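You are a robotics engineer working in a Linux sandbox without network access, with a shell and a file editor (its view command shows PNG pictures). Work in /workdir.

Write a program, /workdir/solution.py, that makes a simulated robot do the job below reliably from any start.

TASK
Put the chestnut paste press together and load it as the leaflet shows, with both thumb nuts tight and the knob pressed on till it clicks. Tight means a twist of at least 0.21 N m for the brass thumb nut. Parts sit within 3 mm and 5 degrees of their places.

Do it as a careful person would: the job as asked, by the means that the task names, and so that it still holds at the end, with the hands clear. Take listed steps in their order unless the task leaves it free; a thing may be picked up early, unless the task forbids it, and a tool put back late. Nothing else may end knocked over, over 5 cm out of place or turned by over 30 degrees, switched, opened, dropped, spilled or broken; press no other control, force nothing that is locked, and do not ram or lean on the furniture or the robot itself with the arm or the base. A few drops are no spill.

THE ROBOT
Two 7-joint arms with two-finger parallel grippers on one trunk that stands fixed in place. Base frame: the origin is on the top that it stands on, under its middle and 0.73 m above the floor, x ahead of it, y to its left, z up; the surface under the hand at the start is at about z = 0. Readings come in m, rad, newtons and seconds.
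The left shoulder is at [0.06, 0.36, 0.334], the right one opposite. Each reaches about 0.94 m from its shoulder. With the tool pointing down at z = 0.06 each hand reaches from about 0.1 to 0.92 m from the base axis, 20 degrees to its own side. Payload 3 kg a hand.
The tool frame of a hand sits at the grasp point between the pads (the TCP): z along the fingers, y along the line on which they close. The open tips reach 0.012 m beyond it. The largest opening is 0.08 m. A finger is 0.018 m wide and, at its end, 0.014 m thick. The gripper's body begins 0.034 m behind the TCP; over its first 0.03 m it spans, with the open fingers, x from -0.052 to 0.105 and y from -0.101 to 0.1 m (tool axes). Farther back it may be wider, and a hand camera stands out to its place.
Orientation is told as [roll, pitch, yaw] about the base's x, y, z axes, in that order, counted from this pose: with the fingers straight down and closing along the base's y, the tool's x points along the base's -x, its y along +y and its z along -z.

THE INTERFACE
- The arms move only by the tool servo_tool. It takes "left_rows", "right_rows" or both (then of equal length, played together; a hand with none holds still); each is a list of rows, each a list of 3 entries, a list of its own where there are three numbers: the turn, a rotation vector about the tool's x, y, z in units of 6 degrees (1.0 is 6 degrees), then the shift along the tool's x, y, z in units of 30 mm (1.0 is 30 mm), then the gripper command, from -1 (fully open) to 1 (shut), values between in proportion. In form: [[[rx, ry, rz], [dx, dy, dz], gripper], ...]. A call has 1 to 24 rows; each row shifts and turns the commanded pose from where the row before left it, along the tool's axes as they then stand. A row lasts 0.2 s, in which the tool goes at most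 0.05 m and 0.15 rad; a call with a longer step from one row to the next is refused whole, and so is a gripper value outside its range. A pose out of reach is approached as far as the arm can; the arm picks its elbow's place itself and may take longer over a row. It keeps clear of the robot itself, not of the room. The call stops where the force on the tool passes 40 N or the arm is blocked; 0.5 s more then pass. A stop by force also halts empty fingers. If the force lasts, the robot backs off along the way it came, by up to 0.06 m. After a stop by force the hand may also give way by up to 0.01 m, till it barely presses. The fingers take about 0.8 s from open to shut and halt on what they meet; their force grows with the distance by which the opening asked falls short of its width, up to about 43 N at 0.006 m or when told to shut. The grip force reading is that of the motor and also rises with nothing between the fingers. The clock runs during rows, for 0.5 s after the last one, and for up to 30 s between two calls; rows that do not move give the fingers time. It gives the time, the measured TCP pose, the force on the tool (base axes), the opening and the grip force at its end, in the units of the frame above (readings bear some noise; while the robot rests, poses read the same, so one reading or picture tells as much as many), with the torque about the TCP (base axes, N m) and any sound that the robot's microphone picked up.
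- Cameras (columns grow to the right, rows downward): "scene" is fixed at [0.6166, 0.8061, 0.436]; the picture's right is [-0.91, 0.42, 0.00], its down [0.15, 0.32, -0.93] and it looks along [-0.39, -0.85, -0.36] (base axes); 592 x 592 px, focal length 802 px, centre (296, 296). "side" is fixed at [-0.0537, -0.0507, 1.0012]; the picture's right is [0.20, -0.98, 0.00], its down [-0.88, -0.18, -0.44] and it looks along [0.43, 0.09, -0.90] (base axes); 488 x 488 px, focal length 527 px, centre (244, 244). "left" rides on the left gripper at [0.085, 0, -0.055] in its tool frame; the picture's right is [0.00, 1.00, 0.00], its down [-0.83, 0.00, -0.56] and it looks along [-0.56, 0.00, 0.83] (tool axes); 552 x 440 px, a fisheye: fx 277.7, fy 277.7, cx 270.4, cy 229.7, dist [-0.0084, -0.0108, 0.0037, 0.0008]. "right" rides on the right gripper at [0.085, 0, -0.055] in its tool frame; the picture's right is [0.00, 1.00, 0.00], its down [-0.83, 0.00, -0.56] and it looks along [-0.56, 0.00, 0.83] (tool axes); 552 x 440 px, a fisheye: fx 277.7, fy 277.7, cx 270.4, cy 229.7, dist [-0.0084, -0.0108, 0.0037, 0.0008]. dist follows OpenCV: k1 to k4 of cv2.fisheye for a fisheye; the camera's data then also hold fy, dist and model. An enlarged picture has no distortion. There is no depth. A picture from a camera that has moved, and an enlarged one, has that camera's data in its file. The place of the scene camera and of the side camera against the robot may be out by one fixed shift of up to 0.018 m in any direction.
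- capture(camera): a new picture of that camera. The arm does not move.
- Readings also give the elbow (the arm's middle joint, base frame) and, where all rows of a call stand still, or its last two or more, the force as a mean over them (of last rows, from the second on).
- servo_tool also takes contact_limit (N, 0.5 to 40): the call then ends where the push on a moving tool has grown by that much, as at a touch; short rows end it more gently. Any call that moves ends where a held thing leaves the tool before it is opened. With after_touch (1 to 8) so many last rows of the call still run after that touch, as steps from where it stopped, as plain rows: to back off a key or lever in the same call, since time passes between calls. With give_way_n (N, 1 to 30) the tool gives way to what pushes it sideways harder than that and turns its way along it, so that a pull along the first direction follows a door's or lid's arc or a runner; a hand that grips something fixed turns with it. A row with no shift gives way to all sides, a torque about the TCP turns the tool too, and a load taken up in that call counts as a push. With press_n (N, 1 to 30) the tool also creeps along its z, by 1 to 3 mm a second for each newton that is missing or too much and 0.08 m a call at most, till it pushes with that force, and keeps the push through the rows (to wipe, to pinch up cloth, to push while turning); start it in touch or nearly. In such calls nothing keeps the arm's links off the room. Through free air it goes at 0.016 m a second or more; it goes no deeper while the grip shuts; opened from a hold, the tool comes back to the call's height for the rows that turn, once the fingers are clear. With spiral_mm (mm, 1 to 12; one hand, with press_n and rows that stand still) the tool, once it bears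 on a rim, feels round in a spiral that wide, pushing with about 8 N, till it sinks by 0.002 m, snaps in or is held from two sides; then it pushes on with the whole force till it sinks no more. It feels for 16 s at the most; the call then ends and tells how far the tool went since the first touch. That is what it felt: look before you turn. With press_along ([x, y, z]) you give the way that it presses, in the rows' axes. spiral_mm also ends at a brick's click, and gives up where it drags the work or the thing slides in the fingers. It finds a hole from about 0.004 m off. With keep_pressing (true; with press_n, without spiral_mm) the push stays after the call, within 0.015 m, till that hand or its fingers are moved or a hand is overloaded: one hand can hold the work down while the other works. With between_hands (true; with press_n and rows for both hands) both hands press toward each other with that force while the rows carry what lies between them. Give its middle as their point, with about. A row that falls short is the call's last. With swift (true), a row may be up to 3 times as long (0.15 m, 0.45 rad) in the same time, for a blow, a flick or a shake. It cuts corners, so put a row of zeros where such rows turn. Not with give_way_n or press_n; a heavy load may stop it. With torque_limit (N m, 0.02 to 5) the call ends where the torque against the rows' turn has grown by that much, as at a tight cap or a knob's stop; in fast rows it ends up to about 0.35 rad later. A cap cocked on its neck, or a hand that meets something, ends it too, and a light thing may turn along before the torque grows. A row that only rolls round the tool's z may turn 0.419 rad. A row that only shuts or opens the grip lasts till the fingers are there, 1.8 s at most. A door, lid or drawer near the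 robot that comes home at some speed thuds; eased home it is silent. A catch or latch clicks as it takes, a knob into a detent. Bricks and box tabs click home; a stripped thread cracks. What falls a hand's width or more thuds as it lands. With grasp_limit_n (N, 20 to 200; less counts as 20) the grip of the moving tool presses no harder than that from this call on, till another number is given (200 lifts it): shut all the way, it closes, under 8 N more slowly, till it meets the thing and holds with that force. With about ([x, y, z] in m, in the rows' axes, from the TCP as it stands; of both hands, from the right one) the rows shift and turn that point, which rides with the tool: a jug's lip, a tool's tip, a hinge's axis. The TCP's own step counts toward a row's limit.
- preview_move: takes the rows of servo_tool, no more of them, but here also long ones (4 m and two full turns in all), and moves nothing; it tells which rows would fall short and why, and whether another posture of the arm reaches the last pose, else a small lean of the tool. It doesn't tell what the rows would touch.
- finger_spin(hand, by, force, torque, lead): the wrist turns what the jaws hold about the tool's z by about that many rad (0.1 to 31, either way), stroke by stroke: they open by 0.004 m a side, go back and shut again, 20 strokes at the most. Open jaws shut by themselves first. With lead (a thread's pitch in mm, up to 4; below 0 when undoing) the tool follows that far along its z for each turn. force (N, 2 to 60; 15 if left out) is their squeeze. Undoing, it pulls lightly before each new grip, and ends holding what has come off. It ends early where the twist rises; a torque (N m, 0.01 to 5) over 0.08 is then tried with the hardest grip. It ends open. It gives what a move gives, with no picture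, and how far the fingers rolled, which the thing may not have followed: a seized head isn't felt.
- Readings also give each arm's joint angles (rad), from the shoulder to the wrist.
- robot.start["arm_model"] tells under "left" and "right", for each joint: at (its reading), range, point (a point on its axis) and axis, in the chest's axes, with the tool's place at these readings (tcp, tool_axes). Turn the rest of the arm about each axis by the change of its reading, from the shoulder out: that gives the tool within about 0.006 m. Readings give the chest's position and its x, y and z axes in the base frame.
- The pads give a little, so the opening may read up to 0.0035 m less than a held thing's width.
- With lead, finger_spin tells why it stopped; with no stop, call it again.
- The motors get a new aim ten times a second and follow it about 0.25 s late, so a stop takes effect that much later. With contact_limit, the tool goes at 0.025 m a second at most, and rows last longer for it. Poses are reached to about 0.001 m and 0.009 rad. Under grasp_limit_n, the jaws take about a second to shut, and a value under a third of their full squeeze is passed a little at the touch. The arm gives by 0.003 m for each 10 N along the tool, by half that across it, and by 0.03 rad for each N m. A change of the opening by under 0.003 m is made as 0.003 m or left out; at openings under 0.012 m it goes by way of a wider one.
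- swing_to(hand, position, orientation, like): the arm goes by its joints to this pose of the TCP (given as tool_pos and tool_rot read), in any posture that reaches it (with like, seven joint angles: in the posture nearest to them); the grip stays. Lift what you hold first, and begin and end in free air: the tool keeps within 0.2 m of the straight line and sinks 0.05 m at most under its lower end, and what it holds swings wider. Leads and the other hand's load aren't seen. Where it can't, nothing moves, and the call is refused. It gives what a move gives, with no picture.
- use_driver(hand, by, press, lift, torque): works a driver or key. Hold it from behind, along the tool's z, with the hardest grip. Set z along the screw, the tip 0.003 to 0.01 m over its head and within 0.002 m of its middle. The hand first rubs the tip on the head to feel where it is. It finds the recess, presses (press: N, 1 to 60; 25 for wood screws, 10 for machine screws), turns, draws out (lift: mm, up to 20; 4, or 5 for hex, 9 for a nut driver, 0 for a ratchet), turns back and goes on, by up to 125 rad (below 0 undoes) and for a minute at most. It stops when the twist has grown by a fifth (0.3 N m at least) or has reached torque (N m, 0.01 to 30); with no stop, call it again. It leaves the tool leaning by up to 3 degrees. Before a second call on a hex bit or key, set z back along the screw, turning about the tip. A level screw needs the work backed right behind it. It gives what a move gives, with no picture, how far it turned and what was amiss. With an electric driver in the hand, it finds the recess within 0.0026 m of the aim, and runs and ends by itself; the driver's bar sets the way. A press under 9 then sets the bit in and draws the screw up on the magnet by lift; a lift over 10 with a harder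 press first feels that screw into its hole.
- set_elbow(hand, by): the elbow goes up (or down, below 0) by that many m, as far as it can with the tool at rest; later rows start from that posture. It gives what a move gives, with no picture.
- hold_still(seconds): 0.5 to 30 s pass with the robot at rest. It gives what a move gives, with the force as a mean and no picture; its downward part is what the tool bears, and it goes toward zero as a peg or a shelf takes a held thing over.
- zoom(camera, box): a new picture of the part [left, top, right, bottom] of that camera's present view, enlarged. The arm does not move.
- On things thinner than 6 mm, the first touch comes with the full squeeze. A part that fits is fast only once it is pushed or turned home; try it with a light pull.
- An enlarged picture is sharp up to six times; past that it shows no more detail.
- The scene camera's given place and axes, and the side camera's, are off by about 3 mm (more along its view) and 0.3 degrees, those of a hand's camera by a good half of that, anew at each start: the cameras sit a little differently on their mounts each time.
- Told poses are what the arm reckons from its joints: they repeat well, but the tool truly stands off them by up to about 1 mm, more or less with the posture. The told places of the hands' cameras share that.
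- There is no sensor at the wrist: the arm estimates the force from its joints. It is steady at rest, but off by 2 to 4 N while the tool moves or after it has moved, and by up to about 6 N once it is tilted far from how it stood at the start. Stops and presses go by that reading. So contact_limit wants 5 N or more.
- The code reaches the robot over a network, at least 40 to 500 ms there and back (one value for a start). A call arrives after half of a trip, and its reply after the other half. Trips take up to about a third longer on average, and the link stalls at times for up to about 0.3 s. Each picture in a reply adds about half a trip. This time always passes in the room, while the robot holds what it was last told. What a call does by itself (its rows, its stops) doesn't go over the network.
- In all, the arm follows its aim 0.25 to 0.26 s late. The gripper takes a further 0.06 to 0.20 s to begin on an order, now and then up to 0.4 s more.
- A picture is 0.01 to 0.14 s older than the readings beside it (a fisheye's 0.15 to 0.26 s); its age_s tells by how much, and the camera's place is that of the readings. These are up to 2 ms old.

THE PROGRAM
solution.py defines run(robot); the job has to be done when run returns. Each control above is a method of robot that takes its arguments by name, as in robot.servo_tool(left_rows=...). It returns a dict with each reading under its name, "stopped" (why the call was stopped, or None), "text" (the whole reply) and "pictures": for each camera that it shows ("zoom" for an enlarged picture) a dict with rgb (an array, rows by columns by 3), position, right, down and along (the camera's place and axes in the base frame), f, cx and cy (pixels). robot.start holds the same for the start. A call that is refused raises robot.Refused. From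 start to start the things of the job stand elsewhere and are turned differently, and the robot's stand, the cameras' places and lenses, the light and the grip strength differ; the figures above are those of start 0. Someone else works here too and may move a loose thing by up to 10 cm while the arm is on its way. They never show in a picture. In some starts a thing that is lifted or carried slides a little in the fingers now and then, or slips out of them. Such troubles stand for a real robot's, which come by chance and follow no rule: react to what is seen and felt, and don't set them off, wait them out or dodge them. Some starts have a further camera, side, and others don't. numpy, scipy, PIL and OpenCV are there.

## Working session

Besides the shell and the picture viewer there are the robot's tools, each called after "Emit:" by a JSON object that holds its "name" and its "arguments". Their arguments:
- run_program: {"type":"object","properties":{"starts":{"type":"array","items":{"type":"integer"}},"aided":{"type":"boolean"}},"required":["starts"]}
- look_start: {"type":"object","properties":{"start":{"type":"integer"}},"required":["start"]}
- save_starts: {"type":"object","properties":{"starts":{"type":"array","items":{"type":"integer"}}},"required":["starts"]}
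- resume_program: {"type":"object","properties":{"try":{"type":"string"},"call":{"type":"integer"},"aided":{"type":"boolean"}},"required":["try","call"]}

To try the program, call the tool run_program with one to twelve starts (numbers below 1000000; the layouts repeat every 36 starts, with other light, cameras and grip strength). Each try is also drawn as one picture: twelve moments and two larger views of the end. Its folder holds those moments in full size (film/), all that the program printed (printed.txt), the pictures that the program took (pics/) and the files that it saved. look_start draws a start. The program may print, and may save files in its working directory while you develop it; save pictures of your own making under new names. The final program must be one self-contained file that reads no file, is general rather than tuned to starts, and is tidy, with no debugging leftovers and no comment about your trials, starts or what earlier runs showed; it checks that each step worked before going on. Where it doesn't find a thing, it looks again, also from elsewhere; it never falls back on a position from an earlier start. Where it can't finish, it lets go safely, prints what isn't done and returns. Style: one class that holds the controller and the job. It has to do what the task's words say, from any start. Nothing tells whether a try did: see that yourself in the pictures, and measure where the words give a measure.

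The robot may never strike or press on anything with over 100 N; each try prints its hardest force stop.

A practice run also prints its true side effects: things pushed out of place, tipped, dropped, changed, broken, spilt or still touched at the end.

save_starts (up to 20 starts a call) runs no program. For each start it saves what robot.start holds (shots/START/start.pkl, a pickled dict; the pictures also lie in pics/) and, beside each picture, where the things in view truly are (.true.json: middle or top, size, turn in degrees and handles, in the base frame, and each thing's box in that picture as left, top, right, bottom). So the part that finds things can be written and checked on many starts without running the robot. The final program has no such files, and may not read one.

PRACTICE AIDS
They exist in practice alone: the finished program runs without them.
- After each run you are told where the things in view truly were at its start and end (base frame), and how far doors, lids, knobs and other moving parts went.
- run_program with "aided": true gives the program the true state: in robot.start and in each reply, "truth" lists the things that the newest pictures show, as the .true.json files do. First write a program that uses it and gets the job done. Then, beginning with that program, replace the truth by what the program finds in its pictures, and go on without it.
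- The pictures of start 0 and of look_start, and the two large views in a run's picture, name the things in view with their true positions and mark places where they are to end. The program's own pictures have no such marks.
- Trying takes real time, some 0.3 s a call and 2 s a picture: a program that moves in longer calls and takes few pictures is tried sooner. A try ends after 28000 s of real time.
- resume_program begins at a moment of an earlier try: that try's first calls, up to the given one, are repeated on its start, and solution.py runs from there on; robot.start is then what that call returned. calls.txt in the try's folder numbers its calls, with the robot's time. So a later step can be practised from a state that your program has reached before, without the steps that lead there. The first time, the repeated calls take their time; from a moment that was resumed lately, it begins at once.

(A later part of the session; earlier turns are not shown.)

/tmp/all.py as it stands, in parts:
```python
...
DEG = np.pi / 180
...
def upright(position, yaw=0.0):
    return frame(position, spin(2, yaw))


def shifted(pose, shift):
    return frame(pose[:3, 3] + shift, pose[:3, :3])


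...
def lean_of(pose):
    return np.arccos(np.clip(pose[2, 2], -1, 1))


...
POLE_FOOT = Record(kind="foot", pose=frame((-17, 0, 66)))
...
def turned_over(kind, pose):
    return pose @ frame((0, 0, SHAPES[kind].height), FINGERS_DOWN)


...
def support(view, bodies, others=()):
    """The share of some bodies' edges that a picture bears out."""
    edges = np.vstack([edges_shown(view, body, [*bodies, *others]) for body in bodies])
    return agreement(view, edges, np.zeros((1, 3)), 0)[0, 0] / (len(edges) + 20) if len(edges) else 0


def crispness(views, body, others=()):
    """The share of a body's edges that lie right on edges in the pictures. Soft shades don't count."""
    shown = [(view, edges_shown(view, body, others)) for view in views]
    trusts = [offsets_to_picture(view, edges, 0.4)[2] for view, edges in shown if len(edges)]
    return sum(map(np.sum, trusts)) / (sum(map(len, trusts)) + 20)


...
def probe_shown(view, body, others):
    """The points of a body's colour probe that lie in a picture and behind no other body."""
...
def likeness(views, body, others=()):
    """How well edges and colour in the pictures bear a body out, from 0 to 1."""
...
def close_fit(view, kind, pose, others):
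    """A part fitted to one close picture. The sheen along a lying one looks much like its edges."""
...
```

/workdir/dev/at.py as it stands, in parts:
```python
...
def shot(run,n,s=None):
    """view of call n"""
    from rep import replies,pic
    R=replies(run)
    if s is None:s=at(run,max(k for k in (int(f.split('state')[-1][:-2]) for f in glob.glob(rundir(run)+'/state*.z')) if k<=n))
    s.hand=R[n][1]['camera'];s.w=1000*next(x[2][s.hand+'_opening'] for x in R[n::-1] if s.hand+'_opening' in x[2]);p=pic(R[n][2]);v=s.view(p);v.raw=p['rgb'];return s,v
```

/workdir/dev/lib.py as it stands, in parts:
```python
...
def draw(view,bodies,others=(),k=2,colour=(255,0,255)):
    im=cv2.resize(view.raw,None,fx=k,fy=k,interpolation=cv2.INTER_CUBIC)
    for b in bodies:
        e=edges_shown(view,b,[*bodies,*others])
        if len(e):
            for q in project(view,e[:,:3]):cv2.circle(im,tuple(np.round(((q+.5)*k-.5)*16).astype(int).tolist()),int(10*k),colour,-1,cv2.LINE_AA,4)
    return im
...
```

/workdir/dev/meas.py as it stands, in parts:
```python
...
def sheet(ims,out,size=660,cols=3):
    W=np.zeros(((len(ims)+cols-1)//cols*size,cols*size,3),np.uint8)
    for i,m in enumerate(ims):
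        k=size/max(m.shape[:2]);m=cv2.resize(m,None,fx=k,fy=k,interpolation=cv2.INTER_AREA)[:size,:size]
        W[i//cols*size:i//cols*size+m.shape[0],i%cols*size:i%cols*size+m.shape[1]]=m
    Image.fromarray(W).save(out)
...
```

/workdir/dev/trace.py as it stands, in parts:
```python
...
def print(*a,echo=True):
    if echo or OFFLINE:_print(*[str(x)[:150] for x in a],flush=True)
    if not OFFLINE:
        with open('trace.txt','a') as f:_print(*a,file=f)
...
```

View /workdir/runs/055_start55/film.png

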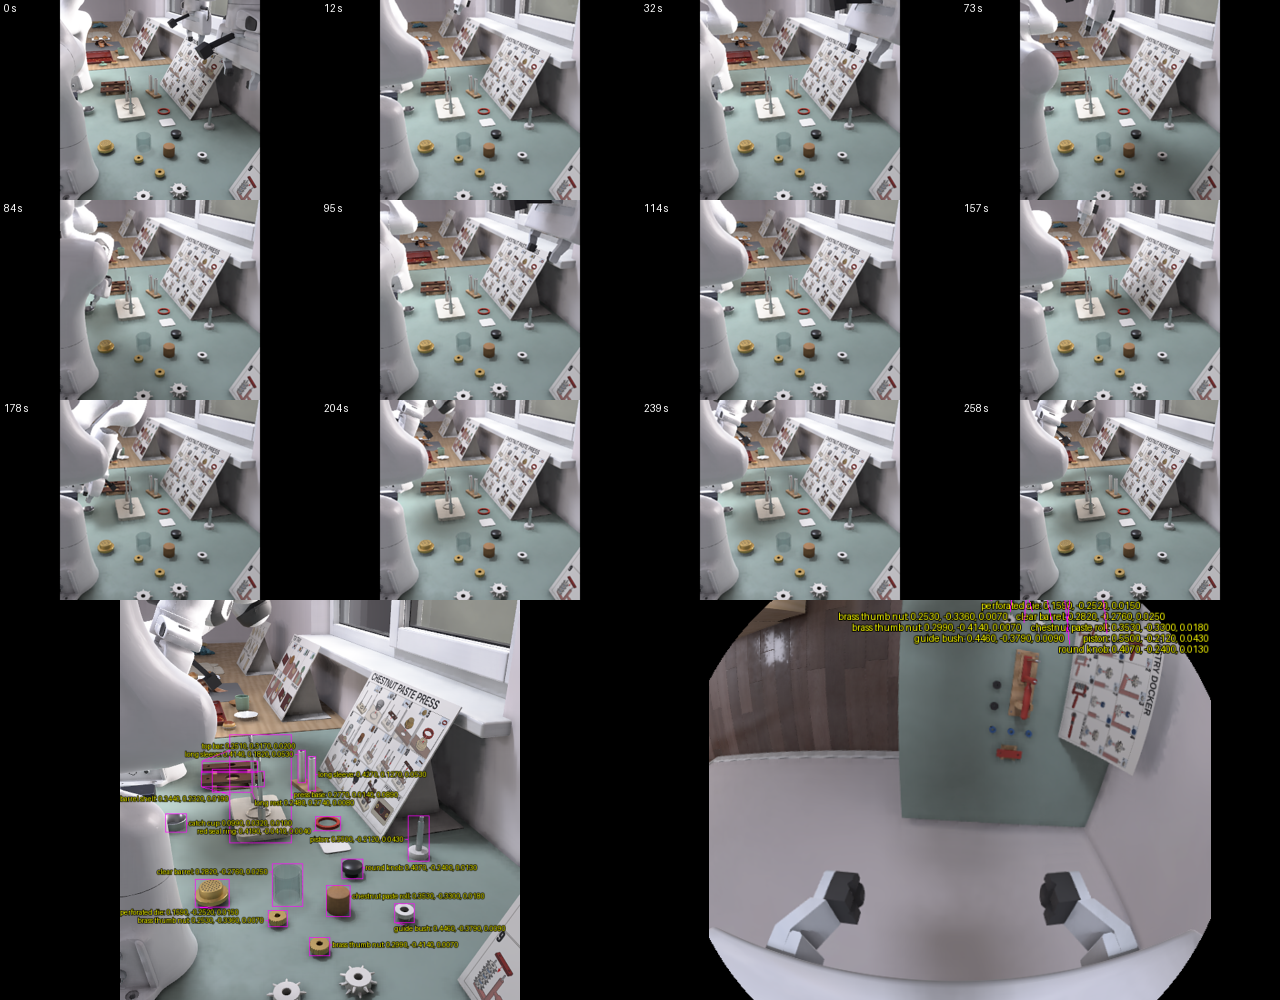

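```bash
cd /workdir && cat src/f_find.py && cat dev/at.py && cat dev/sil.py && cat dev/lib.py
```

```text
# ----------------------------------------------------------------------------------------------
# Finding parts and obstacles
# ----------------------------------------------------------------------------------------------

def looks(probe, brightness, greenness, warmth, holder=0, leans=(), shiny=False, usual=0.65):
    """The ranges of a part's tints on a circle (radius, z) on top of it, the height of the holder
    on which it may wait, and the other leans at which it may come to rest. A shiny part may also
    be white with glare."""
    return Record(probe=circle(*probe, count=9), rests=sorted({0, holder}), leans=np.multiply(leans, DEG),
                  shiny=shiny, usual=usual, ranges=np.array([brightness, greenness, warmth]).T)


PALE = (-0.3, 1), (-0.1, -0.04), (-0.1, 0.2)
WOOD = (-1.2, 0), (-0.21, -0.11), (0.2, 0.8)
BRASS = (-1, 1), (0.02, 0.13), (0.3, 0.85)
LOOKS = {
    "base": looks((46, 18), *PALE),
    "cup": looks((12, 2.4), (-1, 1), (-0.12, -0.04), (-0.1, 0.12), leans=[73, 180]),
    "shelf": looks((23, 8), *WOOD, holder=15, leans=[90]),
    "die": looks((23, 16), *BRASS, leans=[120, 180], shiny=True),
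    "ring": looks((23.5, 7), (-1.2, 0), (-0.45, -0.27), (0.6, 1.2)),
    "barrel": looks((22, 50), (-0.6, 0.6), (-0.05, 0.02), (-0.1, 0.08), leans=[90], usual=0.4),
    "paste": looks((10, 35), (-0.8, 0.3), (-0.07, 0), (0.45, 0.85), holder=4, leans=[10, 90]),
    "piston": looks((13, 12), *PALE, leans=[102]),
    "sleeve": looks((6.8, 82), *PALE, holder=12, leans=[90]),
    "bar": looks((14, 10), *WOOD, holder=15, leans=[90]),
    "bush": looks((11, 18), *PALE, leans=[62, 90, 180]),
    "nut": looks((9.5, 14), *BRASS, leans=[90, 180], shiny=True),
    "knob": looks((10, 23), (-1.8, -0.35), (-0.12, -0.06), (-0.08, 0.12), leans=[60, 97, 180]),
}
PERCHES = (9, 18)
PRESS_SPREAD = (2, 2, 1, 0.2, 0.2, 1)
SEAT_PLAY = lattice((2.4, 2.4, 0), 0.25)


def tint_match(view, kind, probes):
    """How well the colour on some circles of points suits a kind of part, from 0 to 1."""
    if kind not in view.matches:
        off = (view.tints - np.clip(view.tints, *LOOKS[kind].ranges)) * np.float32([4, 40, 10])
        glare = (view.rgb[..., 0] > 235) * np.float32(0.8 * LOOKS[kind].shiny)
        view.matches = {kind: np.maximum(np.exp(-(off ** 2).sum(2)), glare)}
    return sample(view.matches[kind], project(view, probes)).mean(-1)


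def probe_shown(view, body, others):
    """The points of a body's colour probe that lie in a picture and behind no other body."""
    probe = LOOKS[body.kind].probe
    points = apply(body.pose, probe * (0.8, 0.8, 0.6) if on_side(body.pose) else probe)
    for other in others if body.kind != "base" else []:
        points = points[~hidden_by(other, points, view.eye[:3, 3])]
    return points[in_sight(view, points)]


def likeness(views, body, others=()):
    """How well edges and colour in the pictures bear a body out, from 0 to 1."""
    total, count, tints = 0, 0, []
    for view in views:
        edges = edges_shown(view, body, others)
        if len(edges):
            total += agreement(view, edges, np.zeros((1, 3)), 0)[0, 0]
            count += len(edges)
            probe = probe_shown(view, body, others)
            tints += [tint_match(view, body.kind, probe)] if len(probe) > 2 else []
    if not tints:
        return 0
    return total / (count + 0.03 * len(SHAPES[body.kind].creases)) * np.sqrt((max(tints) + np.mean(tints)) / 2)


def edge_shares(views, kind, stances, places, spacing):
    """For each of a part's stances at each of some places: the share of its edges that the pictures bear out."""
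    sums = np.zeros((len(stances), 2, len(places)))
    patches = places[:, 0] // 120 * 100 + places[:, 1] // 120
    for view in views:
        seen = in_sight(view, places + middle_of(kind, stances[0]))
        for patch in np.unique(patches[seen]):
            some = np.flatnonzero(seen & (patches == patch))
            middle = places[some].mean(0)
            for stance, total in zip(stances, sums):
                edges = edges_seen(Record(kind=kind, pose=shifted(stance, middle)), view.eye[:3, 3])
                edges = edges[np.linspace(0, len(edges) - 1, 120).astype(int)]
                total[:, some] += agreement(view, edges, places[some] - middle, spacing / 2)
    return sums[:, 0] / (sums[:, 1] + 20)


def rough_places(views, backdrop, kind, lean, places, spacing):
    """The four likeliest of some places for a part that rests at a lean, as poses."""
    lying = FALLEN < lean < UPSIDE_DOWN
    yaws = range(0, 180, 5) if SHAPES[kind].slab else range(0, 360, 8 if lying else 45 if 0 < lean < FALLEN else 360)
    stances = [resting(kind, lean, yaw * DEG) for yaw in yaws]
    probe = circle(3, count=9) + middle_of(kind, stances[0]) if lying else apply(stances[0], LOOKS[kind].probe)
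    tints = np.zeros(len(places))
    for view in views:
        seen = in_sight(view, places + probe.mean(0))
        tints[seen] = np.maximum(tints[seen], tint_match(view, kind, places[seen, None] + probe))
    places, tints = places[tints > 0.45], tints[tints > 0.45]
    now, before = (edge_shares(some, kind, stances, places, spacing) for some in (views, backdrop))
    scores = np.sqrt(tints) * (now - np.maximum(before, 0))
    best, poses = scores.max(0), []
    while len(poses) < 4 and best.max(initial=0) > 0.02:
        at = best.argmax()
        poses.append(shifted(stances[scores[:, at].argmax()], places[at]))
        best[norm(places[:, :2] - places[at, :2]) < 12] = 0
    return poses


def fitted(views, kind, pose, askew):
    """A part fitted to the pictures from a rough pose; its lean is free only if it may be askew."""
    body = Record(kind=kind, pose=pose)
    sway, swivel = 4 * askew, 3 if SHAPES[kind].slab else 0
    for _ in range(2 * askew):
        fit(views, [group([body], (4, 4, 4, 6, 6, swivel))], reaches=(4, 4, 3, 3, 2))
    fit(views, [group([body], (3, 3, 2, sway, sway, swivel))], reaches=(2, 2, 1.5, 1, 1))
    return body


def find(views, kind, allowed, rests, backdrop=()):
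    """The parts of a kind that may be on the allowed cells of the map, resting at a height and a lean.
    What the pictures of a backdrop show as well does not count."""
    found = []
    for z, lean in rests:
        stride = 2 if SHAPES[kind].slab or lean or z in PERCHES else 1
        places = cell_middles(z)[::stride, ::stride][allowed[::stride, ::stride]]
        for pose in rough_places(views, backdrop, kind, lean, places, stride * CELL):
            body = fitted(views, kind, pose, bool(lean > 0 or z in PERCHES))
            body.likeness = likeness(views, body) - max(likeness(backdrop, body), 0)
            body.likeness /= 1 + ((body.pose[2, 3] + 1 - pose[2, 3]) / 18) ** 2
            found.append(body)
    return found


def other_rests(views, part):
    """A part fitted anew from each of the other ways in which it may have come to rest at its place."""
    kind, middle = part.kind, middle_of(part.kind, part.pose)
    if SHAPES[kind].slab:
        poses = [part.pose @ frame(rotation=spin(1, pitch * DEG) @ spin(0, roll * DEG))
                 for pitch in (-10, 0, 10) for roll in (-45, -20, 0, 20, 45)]
    else:
        poses = [resting(kind, lean, yaw * DEG) for lean in (0, *LOOKS[kind].leans)
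                 for yaw in range(0, 360, 20 if FALLEN < lean < UPSIDE_DOWN else 360)]
    poses = [shifted(pose, middle - middle_of(kind, pose)) for pose in poses]
    return [fitted(views, kind, raised(pose, -corners_of(kind, pose)[:, 2].min(initial=0)), True) for pose in poses]


def settled(part):
    """A part's pose, brought onto the table or its holder if it was seen close to one of them."""
    lowest = corners_of(part.kind, part.pose)[:, 2].min() if lean_of(part.pose) > 4 * DEG else part.pose[2, 3]
    sag = min((rest - lowest for rest in LOOKS[part.kind].rests), key=abs)
    return raised(part.pose, sag if sag > -5 else 0)


def close_fit(view, kind, pose, others):
    """A part fitted to one close picture. The sheen along a lying one looks much like its edges."""
    shifts = [best_shift(view, [Record(kind=kind, pose=pose)], lattice((8, 8, 0), 0.5), others)]
    shifts += list(lattice((4, 4, 0), 2)) if on_side(pose) else []
    bodies = [Record(kind=kind, pose=shifted(pose, shift)) for shift in shifts]
    sway = 3 if kind == "paste" or lean_of(pose) > 4 * DEG else 0.3
    for body in bodies:
        fit([view], [group([body], (3, 3, 2, sway, sway, 2 if SHAPES[kind].slab else 0))], others)
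    return max(bodies, key=lambda body: crispness([view], body, others))


def sighted(view, part, others, least):
    """A part's pose as one close picture shows it. None if it seems to be the other way up, or if its
    likeness is under least and its edges alone leave some doubt."""
    if len(probe_shown(view, part, others)) < 5:
        return part.pose
    seen = close_fit(view, part.kind, part.pose, others)
    if part.kind in HEAD_GRIPS and lean_of(part.pose) < FALLEN:
        over = close_fit(view, part.kind, turned_over(part.kind, part.pose), others)
        if support(view, [over], others) > (0.85 if part.kind == "nut" else 1.1) * support(view, [seen], others):
            return None
    least *= LOOKS[part.kind].usual * (0.7 if lean_of(part.pose) > FALLEN else 1)
    if likeness([view], seen, others) > least or support(view, [seen], others) > 0.5:
        return settled(seen)
    return None


def press_in(view, press, reach, others=()):
    """A press as one close picture shows it: the whole within reach of where it was, and each part
    within the play of its seat."""
    kept = moved_press(press, press[0].pose)
    shift = best_shift(view, kept, lattice((reach, reach, 0), reach / 8), others, reach / 12)
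    slid = moved_press(press, shifted(press[0].pose, shift))
    for whole in (kept, slid):
        fit([view], [group(whole, PRESS_SPREAD)], others, reaches=(1.2, 0.9, 0.6, 0.45))
    seen = slid if support(view, slid, others) > 1.1 * support(view, kept, others) + 0.02 else kept
    for part in seen[:0:-1]:
        part.pose = shifted(part.pose, best_shift(view, [part], SEAT_PLAY, [*seen, *others], 0.2, 1))
    plays = [group([part], play_of(part.kind)) for part in seen[1:]]
    fit([view], [group(seen, PRESS_SPREAD), *plays], others, reaches=(0.6, 0.45, 0.3, 0.25, 0.2, 0.2))
    return seen


def play_of(kind):
    lean = 1.5 if kind in ("paste", "piston", "knob") else 0
    return 0.5, 0.5, 0.4, lean, lean, 0.3 if SHAPES[kind].slab else 0


def table_mask(view):
    _, greenness, warmth = view.tints.transpose(2, 0, 1)
    mask = (abs(greenness) < 0.035) & (abs(warmth) < 0.22) & (view.rgb.max(2) < 220) & (view.open > 0)
    return cv2.morphologyEx(mask.astype(np.uint8), cv2.MORPH_OPEN, np.ones((5, 5), np.uint8))


def carved_heights(views):
    """How high things may be at most: where a picture shows the table, all in front of it is free."""
    heights = np.full(MAP_SIZE, TALLEST, np.float32)
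    masks = [table_mask(view) for view in views]
    for z in (0, 8, 16, 25, 35, 50, 65, 80, 100, 125, 150, 180, 220):
        for view, mask in zip(views, masks):
            unknown = heights == TALLEST
            heights[unknown] = np.where(sample(mask, project(view, cell_middles(z)[unknown])), z, TALLEST)
    return heights


def room_of(views, holders):
    """The bare table, the walls and the window sill, the leaflets that lean back, and lesser things,
    among them the holders that are known already."""
    heights = carved_heights(views)
    x, y, _ = cell_middles(0).transpose(2, 0, 1)
    bare = heights == 0
    ahead = (x > ROBOT_FRONT) & ~bare
    leaning = ahead & cv2.morphologyEx((~bare).astype(np.uint8), cv2.MORPH_OPEN, np.ones((85, 85))).astype(bool)
    leaning = grown(leaning, 12) & ahead
    foot = np.maximum.accumulate(np.where(leaning, -np.inf, x), 0)
    ramps = np.where(leaning, np.minimum(heights - LEAFLET_SLOPE * x, 12 - LEAFLET_SLOPE * foot), -np.inf)
    heights[leaning] = np.minimum(np.maximum.accumulate(ramps, 0) + LEAFLET_SLOPE * x, TALLEST)[leaning]
    heights[~ahead] = 0
    back = x[bare.sum(1) > 40].max()
    walls = (x > back - 5) | (y < y[:, bare.sum(0) > 15].min() + 5)
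    heights[walls & (y > MAP_CORNER[1] + 20)] = 2000
    ground = ~leaning & ~walls
    return Record(heights=heights, brink=back - SILL_DEPTH, bare=bare, leaning=leaning, lesser=ahead & ground,
                  holders=holders, within=grown(bare, 90) & ground & (robot_heights() == 0))


def mask_leaflets(view, room):
    some = room.leaning & grown(room.bare, 170) & (room.heights <= TALLEST)
    points = cell_middles(0)[some] + np.outer(room.heights[some], (0, 0, 1))
    pixels = np.round(project(view, points)).astype(int)
    pixels = pixels[((pixels >= 0) & (pixels < view.lens.size)).all(1)]
    cover = np.zeros_like(view.open)
    cover[pixels[:, 1], pixels[:, 0]] = 1
    view.open[cv2.morphologyEx(cover, cv2.MORPH_CLOSE, np.ones((15, 15))) > 0] = 0
    view.fields = {}


def footprint(body, margin):
    heights = np.zeros(MAP_SIZE, np.float32)
    stamp_part(heights, body.kind, raised(body.pose, 1))
    return grown(heights > 0, margin)


def take_out(room, part):
    """Takes a part out of the room's map and lowers what it rests on to the height of a holder."""
    own = footprint(part, 6)
    if corners_of(part.kind, part.pose)[:, 2].min() > 3 or part.kind == "paste":
        _, labels = cv2.connectedComponents(room.lesser.astype(np.uint8))
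        room.holders |= room.lesser & np.isin(labels, labels[own]) & footprint(part, 60)
    else:
        room.bare |= own
    np.minimum(room.heights, HOLDER_TOP, out=room.heights, where=room.lesser & grown(room.holders, 10))
    room.heights[own & (room.heights <= TALLEST)] = 0
import sys;sys.path.insert(0,'/workdir/dev')
from plantest2 import *
from rep import state,rundir
import pickle
def raw(run):
    f=open(rundir(run)+'/replies.pkl','rb');R=[]
    while True:
        try:R.append(pickle.load(f))
        except EOFError:break
    return [x for x in R if not isinstance(x[2],str)]
def at(run,n):
    s=Fake(1);s.__dict__.update(state(run,n))
    r=next(x[2] for x in raw(run)[n::-1] if 't' in x[2])
    s.Q={h:np.array(r[h+'_joint angles']) for h in SIDES};s.to_do=LEAFLET[len(LEAFLET)-len(s.to_do):];return s
def resurvey(run,n):
    """views of the survey that ended at call n, with the present code"""
    from rep import replies,pic
    s=at(run,n);R=replies(run);wide=[];close=[]
    for i in range(n,0,-1):
        if R[i][0]=='capture':
            s.hand=R[i][1]['camera'];s.w=80
            for L,j in((wide,i),(close,i+1)):p=pic(R[j][2]);v=s.view(p);v.raw=p['rgb'];L.append(v)
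            if len(wide)==6:break
    return s,wide,close
def shot(run,n,s=None):
    """view of call n"""
    from rep import replies,pic
    R=replies(run)
    if s is None:s=at(run,max(k for k in (int(f.split('state')[-1][:-2]) for f in glob.glob(rundir(run)+'/state*.z')) if k<=n))
    s.hand=R[n][1]['camera'];s.w=1000*next(x[2][s.hand+'_opening'] for x in R[n::-1] if s.hand+'_opening' in x[2]);p=pic(R[n][2]);v=s.view(p);v.raw=p['rgb'];return s,v
from fallset import *
def crisp(views,b,reach=.4):
    tot=cnt=0
    for v in views:
        e=edges_shown(v,b)
        if len(e):
            _,off,tr=offsets_to_picture(v,e,reach);tot+=tr.sum();cnt+=len(e)
    return tot/(cnt+5)
def silh(views,b):
    num=den=0
    for v in views:
        if not in_sight(v,bounds(b,3)).all():continue
        tint_match(v,b.kind,np.zeros((1,3)));M=v.matches[b.kind]
        cover=np.zeros_like(v.open)
        for _,_,r,lo,hi in SHAPES[b.kind].tubes:
            cv2.fillConvexPoly(cover,cv2.convexHull(np.round(16*project(v,apply(b.pose,np.vstack([circle(r,lo),circle(r,hi)])))).astype(np.int32)),1,shift=4)
        near=np.zeros_like(cover);cv2.fillConvexPoly(near,cv2.convexHull(project(v,mid(b)+lattice((1,1,1),1)*(SHAPES[b.kind].radius+3)).astype(np.int32)),1)
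        num+=(M*cover).sum();den+=np.maximum(M*near,cover).sum()
    return num/(den+1)
import pickle,sys,time,os,json,glob
_src=''.join(open('/workdir/src/'+f).read()+'\n' for f in sorted(os.listdir('/workdir/src')) if f.endswith('.py') and f<'h')
exec(compile(_src,'/tmp/all.py','exec'));open('/tmp/all.py','w').write(_src)
from PIL import Image
np.set_printoptions(suppress=True,precision=2,linewidth=170)
NAMES={'press base':'base','catch cup':'cup','barrel shelf':'shelf','perforated die':'die','red seal ring':'ring','clear barrel':'barrel','chestnut paste roll':'paste','piston':'piston','long sleeve':'sleeve','top bar':'bar','guide bush':'bush','brass thumb nut':'nut','round knob':'knob'}
def tpose(t):
    k=NAMES[t['name']];c=np.array(t['centre'])*1000
    return upright((c[0],c[1],(c[2]-SHAPES[k].height/2+t['foot_top_z'][0]*1000)/2),t['yaw']*DEG)
_a=34.2*DEG;_M=np.array([[0,1,0],[-np.cos(_a),0,-np.sin(_a)],[-np.sin(_a),0,np.cos(_a)]]).T
TOLD={'left':frame((85.8,-.75,-55.3),_M),'right':frame((84.65,-.75,-55.3),_M)}
def mkview(p,h,r,mount=None):
    v=view_of(p,told_eye(p)@inverse(TOLD[h]),TOLD[h] if mount is None else mount[h]);v.hand=h;v.raw=p['rgb']
    if mount is not None:mask_hand(v,r[h+'_opening']*1000)
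    return v
def mounts(V): return {h:shifted(TOLD[h],-mount_error(mkview(p,h,r))) for k,h,p,r in V if k=='open'}
def survey(st):
    V=pickle.load(open(f'/workdir/runs/008_start{st}/views.pkl','rb'));T=[]
    for k,h,p,r in V:
        for t in r['truth']:
            if not any(u['name']==t['name'] and norm(np.subtract(u['centre'],t['centre']))<.01 for u in T):T.append(t)
    return V,T
def draw(view,bodies,others=(),k=2,colour=(255,0,255)):
    im=cv2.resize(view.raw,None,fx=k,fy=k,interpolation=cv2.INTER_CUBIC)
    for b in bodies:
        e=edges_shown(view,b,[*bodies,*others])
        if len(e):
            for q in project(view,e[:,:3]):cv2.circle(im,tuple(np.round(((q+.5)*k-.5)*16).astype(int).tolist()),int(10*k),colour,-1,cv2.LINE_AA,4)
    return im
def sheet(ims,size=550,cols=3,out='/workdir/pics/a.png',tags=None):
    W=np.zeros(((len(ims)+cols-1)//cols*size,cols*size,3),np.uint8)
    for i,m in enumerate(ims):
        k=size/max(m.shape[:2]);m=cv2.resize(m,None,fx=k,fy=k,interpolation=cv2.INTER_AREA)[:size,:size].copy()
        if tags:cv2.putText(m,str(tags[i]),(4,14),0,.5,(255,255,0),1)
        W[i//cols*size:i//cols*size+m.shape[0],i%cols*size:i%cols*size+m.shape[1]]=m
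    Image.fromarray(W).save(out)
def closeups(runs=('012','013','016','022')):
    M=mounts(survey(0)[0])
    for run in runs:
        for tag,h,p,s,tr in pickle.load(open(f'/workdir/runs/{run}_start0/shots.pkl','rb')):
            yield tag,mkview(p,h,s,M),[Record(kind=t['kind'],pose=t['pose'].copy()) for t in tr]
def layout(st):
    T=[]
    for f in glob.glob(f'/workdir/shots/{st}/pics/*.true.json'):
        d=json.load(open(f));d=d if isinstance(d,list) else d.get('things',d)
        for t in d:
            if not any(u['name']==t['name'] and norm(np.subtract(u['centre'],t['centre']))<.01 for u in T):T.append(t)
    return T
```

```bash
cd /workdir && cat src/e_vision.py && sed -n 1,24p runs/055_start55/trace.txt | cut -c1-400 | grep -v "  \. " ; ls runs/055_start55 runs/055_start55/pics | head -70
```

```text
# ----------------------------------------------------------------------------------------------
# Pictures
# ----------------------------------------------------------------------------------------------

def told_eye(picture):
    """The camera's pose as the robot tells it."""
    axes = Rotation.from_matrix(np.c_[picture["right"], picture["down"], picture["along"]])
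    return frame(1000 * np.array(picture["position"]), axes.as_matrix())


def lens_of(picture):
    return Record(focus=np.array([picture["f"], picture.get("fy", picture["f"])]),
                  centre=np.array([picture["cx"], picture["cy"]]) - 0.5,
                  bends=picture.get("dist"), size=np.array(picture["rgb"].shape[1::-1]))


def through(lens, points):
    """The pixels at which points, given in the camera's axes, appear."""
    flat, depth = points[..., :2], np.maximum(points[..., 2:], 1)
    if lens.bends is None:
        return flat / depth * lens.focus.astype(points.dtype) + lens.centre.astype(points.dtype)
    angle = np.arctan2(norm(flat)[..., None], depth)
    bent = angle * np.polyval([*lens.bends[::-1], 1], angle ** 2)
    return unit(flat) * bent * lens.focus + lens.centre


def project(view, points):
    return through(view.lens, apply(inverse(view.eye), points))


def sample(image, pixels):
    """An image at any array of pixels; zero outside it."""
    flat = pixels.astype(np.float32).reshape(-1, 2)
    table = np.pad(flat, ((0, 1000 - len(flat) % 1000), (0, 0))).reshape(-1, 1000, 2)
    found = cv2.remap(image, table, None, cv2.INTER_LINEAR).reshape(-1, *image.shape[2:])
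    return found[:len(flat)].reshape(pixels.shape[:-1] + image.shape[2:])


def view_of(picture, tool, mount):
    """A picture of a hand camera, with what is worked out from it once."""
    rgb = cv2.GaussianBlur(picture["rgb"].astype(np.float32), (0, 0), 0.8)
    slope = (cv2.Sobel(rgb, -1, 1, 0) + 1j * cv2.Sobel(rgb, -1, 0, 1)) / 8
    power = (abs(slope) ** 2).sum(2)
    grain = np.sqrt(np.percentile(power[power > 0], 35))
    grain_lines = -(slope ** 2).sum(2) / (power + (3 * grain + 1) ** 2)
    view = Record(rgb=rgb, tints=tints_of(rgb), grain=grain, lines=np.dstack([grain_lines.real, grain_lines.imag]),
                  fields={}, matches={}, lens=lens_of(picture), tool=tool, eye=tool @ mount,
                  open=np.zeros(rgb.shape[:2], np.uint8))
    view.open[3:-3, 3:-3] = 1
    return view


def tints_of(rgb):
    """Brightness, greenness and warmth of each pixel, against those of the green table."""
    red, green, blue = np.log(cv2.GaussianBlur(rgb, (0, 0), 1) + 10).transpose(2, 0, 1)
    tints = np.dstack([green, green - (red + blue) / 2, red - blue])
    greenish = tints[(tints[..., 1] > 0.045) & (tints[..., 1] < 0.13) & (tints[..., 2] < 0.4)]
    return tints - (np.median(greenish, 0) if len(greenish) > 3000 else np.float32([5, 0.08, 0.05]))


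def mask_out(view, points):
    cv2.fillConvexPoly(view.open, cv2.convexHull(np.clip(project(view, points), -3000, 3000).astype(np.int32)), 0)
    view.fields = {}


def mask_hand(view, opening):
    for box in finger_boxes(opening) + [(-31, 31, y, y + 40, -50, -33) for y in range(-100, 100, 40)]:
        mask_out(view, apply(view.tool, box_skin(box, 15)))


def in_sight(view, points):
    """Whether points lie in the picture and not behind the hand."""
    return sample(view.open, project(view, points)) > 0


# ----------------------------------------------------------------------------------------------
# Fitting the parts' edges to pictures
# ----------------------------------------------------------------------------------------------

def outline_edges(form, eye):
    """The lines along which turned bodies curve out of an eye's sight."""
    edges = []
    for x, outline in form.lathes:
        bearing, distance = np.arctan2(eye[1], eye[0] - x), np.hypot(eye[1], eye[0] - x)
        for (r0, z0), (r1, z1) in zip(outline, outline[1:] + outline[:1]):
            if abs(z1 - z0) > 3 and r0 and r1:
                level = r0 + (r1 - r0) * (eye[2] - z0) / (z1 - z0)
                if abs(level) < distance:
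                    for angle in bearing + np.array([1, -1]) * np.arccos(level / distance):
                        c, s = np.cos(angle), np.sin(angle)
                        edges.append(line_edge((x + r0 * c, r0 * s, z0), (x + r1 * c, r1 * s, z1)))
    return edges


def hidden_by(body, points, eye, skin=0.25):
    """Whether a body lies between points and the eye."""
    form = SHAPES[body.kind]
    local = inverse(body.pose)
    start = apply(local, points)
    way = apply(local, eye) - start + 1e-9
    hidden = np.zeros(len(points), bool)
    if form.slab:
        a, b, _, top = form.slab
        cuts = (np.array([[(-a, -b, 0)], [(a, b, top)]]) + [[[skin]], [[-skin]]] - start) / way
        enter, leave = np.maximum(cuts.min(0).max(1), 0), np.minimum(cuts.max(0).min(1), 1)
        ends = start[:, :2] + np.array([enter, leave])[..., None] * way[:, :2]
        hidden = enter < leave
        for x, radius in form.holes:
            hidden &= norm(ends - (x, 0)).max(0) > radius + skin
    for x, inner, outer, low, high in form.tubes:
        flat = start[:, :2] - (x, 0)
        cuts = np.clip((np.array([[low + skin], [high - skin]]) - start[:, 2]) / way[:, 2], 0, 1)
        nearest = np.clip(-(flat * way[:, :2]).sum(1) / (way[:, :2] ** 2).sum(1), cuts.min(0), cuts.max(0))
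        radii = norm(flat + np.array([nearest, *cuts])[..., None] * way[:, :2])
        hidden |= ((cuts[0] != cuts[1]) & (radii[0] < outer - skin)
                   & (radii[1:].max(0) > (inner + skin if inner else -1)))
    return hidden


def carried(pose, edges):
    return np.c_[apply(pose, edges[:, :3]), edges[:, 3:] @ pose[:3, :3].T]


def edges_seen(body, eye, others=()):
    """The edges of a body that nothing hides from an eye. The clear barrel shows all of its own."""
    form = SHAPES[body.kind]
    edges = carried(body.pose, np.vstack([form.creases] + outline_edges(form, apply(inverse(body.pose), eye))))
    for other in [body] * (body.kind != "barrel") + [other for other in others if other is not body]:
        edges = edges[~hidden_by(other, edges[:, :3], eye)]
    return edges


def edges_shown(view, body, others=()):
    edges = edges_seen(body, view.eye[:3, 3], others)
    return edges[in_sight(view, edges[:, :3])]


def line_field(view, blur):
    """The direction of the picture's lines, blurred by some pixels, and where they are in sight."""
    blur = max(round(blur, 1), 0.3)
    if blur not in view.fields:
        field = np.dstack([cv2.GaussianBlur(view.lines, (0, 0), blur), np.ones_like(view.open)])
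        view.fields = {blur: (field * view.open[..., None]).astype(np.float32)}
    return view.fields[blur]


def agreement(view, edges, shifts, blur):
    """For each shift of some edges: how many of their points lie on like lines, and are in sight."""
    local = inverse(view.eye)
    points = apply(local, edges[:, :3]).astype(np.float32)
    moves = (shifts @ local[:3, :3].T).astype(np.float32)
    middle = points + moves.mean(0)
    runs = through(view.lens, middle + edges[:, 3:] @ local[:3, :3].T) - through(view.lens, middle)
    runs = (unit(runs) @ (1, 1j)) ** 2
    field = line_field(view, blur * view.lens.focus[0] / norm(middle.mean(0)))
    sums = []
    for some in np.array_split(moves, len(moves) // 4000 + 1):
        found = sample(field, through(view.lens, points + some[:, None]))
        sums.append(np.c_[found[..., 0] @ runs.real + found[..., 1] @ runs.imag, found[..., 2].sum(1)])
    return np.vstack(sums).T


def offsets_to_picture(view, edges, reach):
    """For each edge point: the way across the edge, how far the picture's edge lies along that way
    (looking about reach far) and how distinct it is."""
    points, runs = edges[:, :3], edges[:, 3:]
    rays = points - view.eye[:3, 3]
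    across = unit(np.cross(rays, runs))
    pixel = (norm(rays) / view.lens.focus[0])[:, None]
    width = max(reach / np.median(pixel), 1)
    steps = np.arange(-round(3 * width) - 1, round(3 * width) + 1.1, 0.5)
    paths = points[:, None] + (steps * pixel)[..., None] * across[:, None]
    shades = sum(sample(view.rgb, project(view, paths + (k * pixel * runs)[:, None])) for k in (-2, 0, 2)) / 3
    slope = norm(shades[:, 3:] - shades[:, :-3]) / 1.5
    before, here, after = slope[:, :-2], slope[:, 1:-1], slope[:, 2:]
    places = steps[1:-4] + 0.75 + 0.25 * (before - after) / np.minimum(before - 2 * here + after, -1e-6)
    strength = ((here >= before) & (here > after)) * here ** 2 / (here ** 2 + (3 * view.grain + 1) ** 2)
    rank = strength * (1 + 0.15 * np.log1p(here)) * np.exp(-0.5 * (places / width) ** 2)
    best = np.arange(len(points)), rank.argmax(1)
    found = np.clip(places[best], steps[0], steps[-1])
    return across, found * pixel[:, 0], strength[best] / (1 + (found / width) ** 2) ** 2


def group(bodies, spread):
    """Bodies that move as one. Spread is how far they may be off, in the first one's axes:
    along x, y and z, and about them in degrees."""
    return Record(bodies=bodies, spread=np.multiply(spread, (1, 1, 1, DEG, DEG, DEG)) + 1e-6, moved=np.zeros(6))


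def move_group(members, motion):
    pivot = members.bodies[0].pose
    change = pivot @ frame(motion[:3], turned(motion[3:])) @ inverse(pivot)
    for body in members.bodies:
        body.pose = change @ body.pose
    members.moved += motion


def fit(views, groups, others=(), reaches=(1.2, 0.9, 0.6, 0.45, 0.3, 0.25, 0.2, 0.2)):
    """Moves groups of bodies until their edges lie on those in the pictures."""
    bodies = list({id(body): body for members in groups for body in members.bodies}.values())
    spread = np.concatenate([members.spread for members in groups])
    sights = [(view, body, carried(inverse(body.pose), edges_shown(view, body, [*bodies, *others])))
              for view in views for body in bodies]
    for reach in reaches:
        rows = [np.diag(1 / spread)]
        wanted = [-np.concatenate([members.moved for members in groups]) / spread]
        for view, body, own_edges in sights:
            if not len(own_edges):
                continue
            edges = carried(body.pose, own_edges)
            across, offset, trust = offsets_to_picture(view, edges, reach)
            weight = np.sqrt(trust) / (0.5 + reach)
            effects = []
            for members in groups:
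                pivot = members.bodies[0].pose
                arm, way = apply(inverse(pivot), edges[:, :3]), across @ pivot[:3, :3]
                effects.append(np.c_[way, np.cross(arm, way)] * any(body is b for b in members.bodies))
            rows.append(np.hstack(effects) * weight[:, None])
            wanted.append(offset * weight)
        motions = np.linalg.lstsq(np.vstack(rows) * spread, np.concatenate(wanted), rcond=None)[0] * spread
        for members, motion in zip(groups, motions.reshape(-1, 6)):
            move_group(members, motion)


def best_shift(view, bodies, shifts, others=(), blur=0.3, stiffness=0.001):
    """The one of some shifts that lays bodies best on a picture; stiffness weighs against long ones."""
    scores = -stiffness * norm(shifts) ** 2
    edges = np.vstack([edges_shown(view, body, [*bodies, *others]) for body in bodies])
    if len(edges):
        scores += agreement(view, edges[::len(edges) // 400 + 1], shifts, blur)[0]
    return shifts[scores.argmax()]


def support(view, bodies, others=()):
    """The share of some bodies' edges that a picture bears out."""
    edges = np.vstack([edges_shown(view, body, [*bodies, *others]) for body in bodies])
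    return agreement(view, edges, np.zeros((1, 3)), 0)[0, 0] / (len(edges) + 20) if len(edges) else 0


def crispness(views, body, others=()):
    """The share of a body's edges that lie right on edges in the pictures. Soft shades don't count."""
    shown = [(view, edges_shown(view, body, others)) for view in views]
    trusts = [offsets_to_picture(view, edges, 0.4)[2] for view, edges in shown if len(edges)]
    return sum(map(np.sum, trusts)) / (sum(map(len, trusts)) + 20)


def lattice(reach, spacing):
    """Points around the origin, as far as reach along x, y and z."""
    ticks = [np.arange(-(far // spacing), far // spacing + 1) * spacing for far in reach]
    return np.stack(np.meshgrid(*ticks, indexing="ij"), -1).reshape(-1, 3)


def mount_error(view):
    """How far the wide open pads appear from where they are, in the tool's axes."""
    pads = Record(kind="pads", pose=view.tool)
    shifts = lattice((9, 5, 9), 0.6) @ view.tool[:3, :3].T
    pads.pose = shifted(pads.pose, best_shift(view, [pads], shifts))
    fit([view], [group([pads], (2, 2, 2, 0, 0, 0))], reaches=(0.6, 0.4, 0.3, 0.3, 0.3))
    return apply(inverse(view.tool), pads.pose[:3, 3])
#34 40s SURVEY cpu 39 base [277.5  13.9] 89 shelf(245,232):0.69 bar(251,318):0.74 ring(419,-42):0.94 die(160,-252):0.75 paste(352,-329):0.82 bush(445,-378):0.90 nut(299,-413):0.79 nut(253,-335):0.75 knob(407,-240):0.72 piston(550,-212):0.58 sleeve(414,181):0.69 sleeve(426,127):0.68 cup(104,37):0.67 barrel(282,-275):0.50
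#34 40s rss 360 ===== cup
#34 40s PLAN cup cost 21.5 right tilt 30 pick 1.6 put 0.8 RELAY[420. 390.] cpu 10
runs/055_start55:
calls.txt
film
film.png
pics
printed.txt
replies.pkl
solution.py
state34.z
state75.z
trace.txt

runs/055_start55/pics:
000_left.json
000_left.png
000_right.json
000_right.png
000_scene.json
000_scene.png
000_side.json
000_side.png
010_zoom.json
010_zoom.png
011_left.json
011_left.png
012_zoom.json
012_zoom.png
016_left.json
016_left.png
017_zoom.json
017_zoom.png
020_left.json
020_left.png
021_zoom.json
021_zoom.png
029_zoom.json
029_zoom.png
030_right.json
030_right.png
031_zoom.json
031_zoom.png
035_right.json
035_right.png
036_zoom.json
036_zoom.png
039_right.json
039_right.png
040_zoom.json
040_zoom.png
048_zoom.json
048_zoom.png
051_zoom.json
051_zoom.png
061_right.json
061_right.png
062_zoom.json
062_zoom.png
066_right.json
066_right.png
067_zoom.json
067_zoom.png
070_right.json
070_right.png
071_zoom.json
071_zoom.png
080_left.json
080_left.png
081_zoom.json
081_zoom.png
085_left.json
```

```bash
cd /workdir && dev/py <<'EOF'
from sil import *
run='055_start55'
ims=[];tags=[]
for n in (40,43,84,87):
    s,v=shot(run,n)
    part=[p for p in s.loose if p.kind=='cup'][0]
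    others=[o for o in [*s.loose,*s.press,POLE_FOOT] if o is not part]
    tp=upright((103,37,0))
    if n==43: 
        part.pose=shifted(part.pose,(-2.2,-2.2,0))
    for name,pose in (('prior',part.pose),('true',tp),('flip',turned_over('cup',tp))):
        b=close_fit(v,'cup',pose,others)
        print(n,name,b.pose[:3,3],'lean %.0f'%(lean_of(b.pose)/DEG),'sup %.2f like %.2f crisp %.2f'%(support(v,[b],others),likeness([v],b,others),crispness([v],b,others)),len(probe_shown(v,b,others)))
        ims.append(draw(v,[b],others));tags.append(f'{n} {name}')
sheet(ims,400,3,tags=tags)
EOF
```

```text
40 prior [102.17  34.81  -1.09] lean 0 sup 0.55 like 0.59 crisp 0.45 9
40 true [101.91  34.69  -2.36] lean 0 sup 0.61 like 0.65 crisp 0.49 9
40 flip [96.76 31.79 20.25] lean 180 sup 0.44 like 0.48 crisp 0.40 9
43 prior [103.47  36.24  -0.86] lean 0 sup 0.37 like 0.24 crisp 0.44 9
43 true [103.37  36.03  -0.94] lean 0 sup 0.37 like 0.23 crisp 0.44 9
43 flip [99.94 31.46 20.5 ] lean 180 sup 0.23 like 0.24 crisp 0.28 9
84 prior [105.97  31.29  19.99] lean 179 sup 0.51 like 0.55 crisp 0.34 9
84 true [102.67  36.79  -1.23] lean 0 sup 0.68 like 0.73 crisp 0.51 9
84 flip [105.93  31.25  19.9 ] lean 179 sup 0.51 like 0.55 crisp 0.33 9
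87 prior [97.85 36.12 21.06] lean 179 sup 0.26 like 0.28 crisp 0.32 9
87 true [102.87  36.9   -0.87] lean 0 sup 0.54 like 0.41 crisp 0.50 9
87 flip [97.85 37.57 20.98] lean 180 sup 0.27 like 0.29 crisp 0.34 9
```

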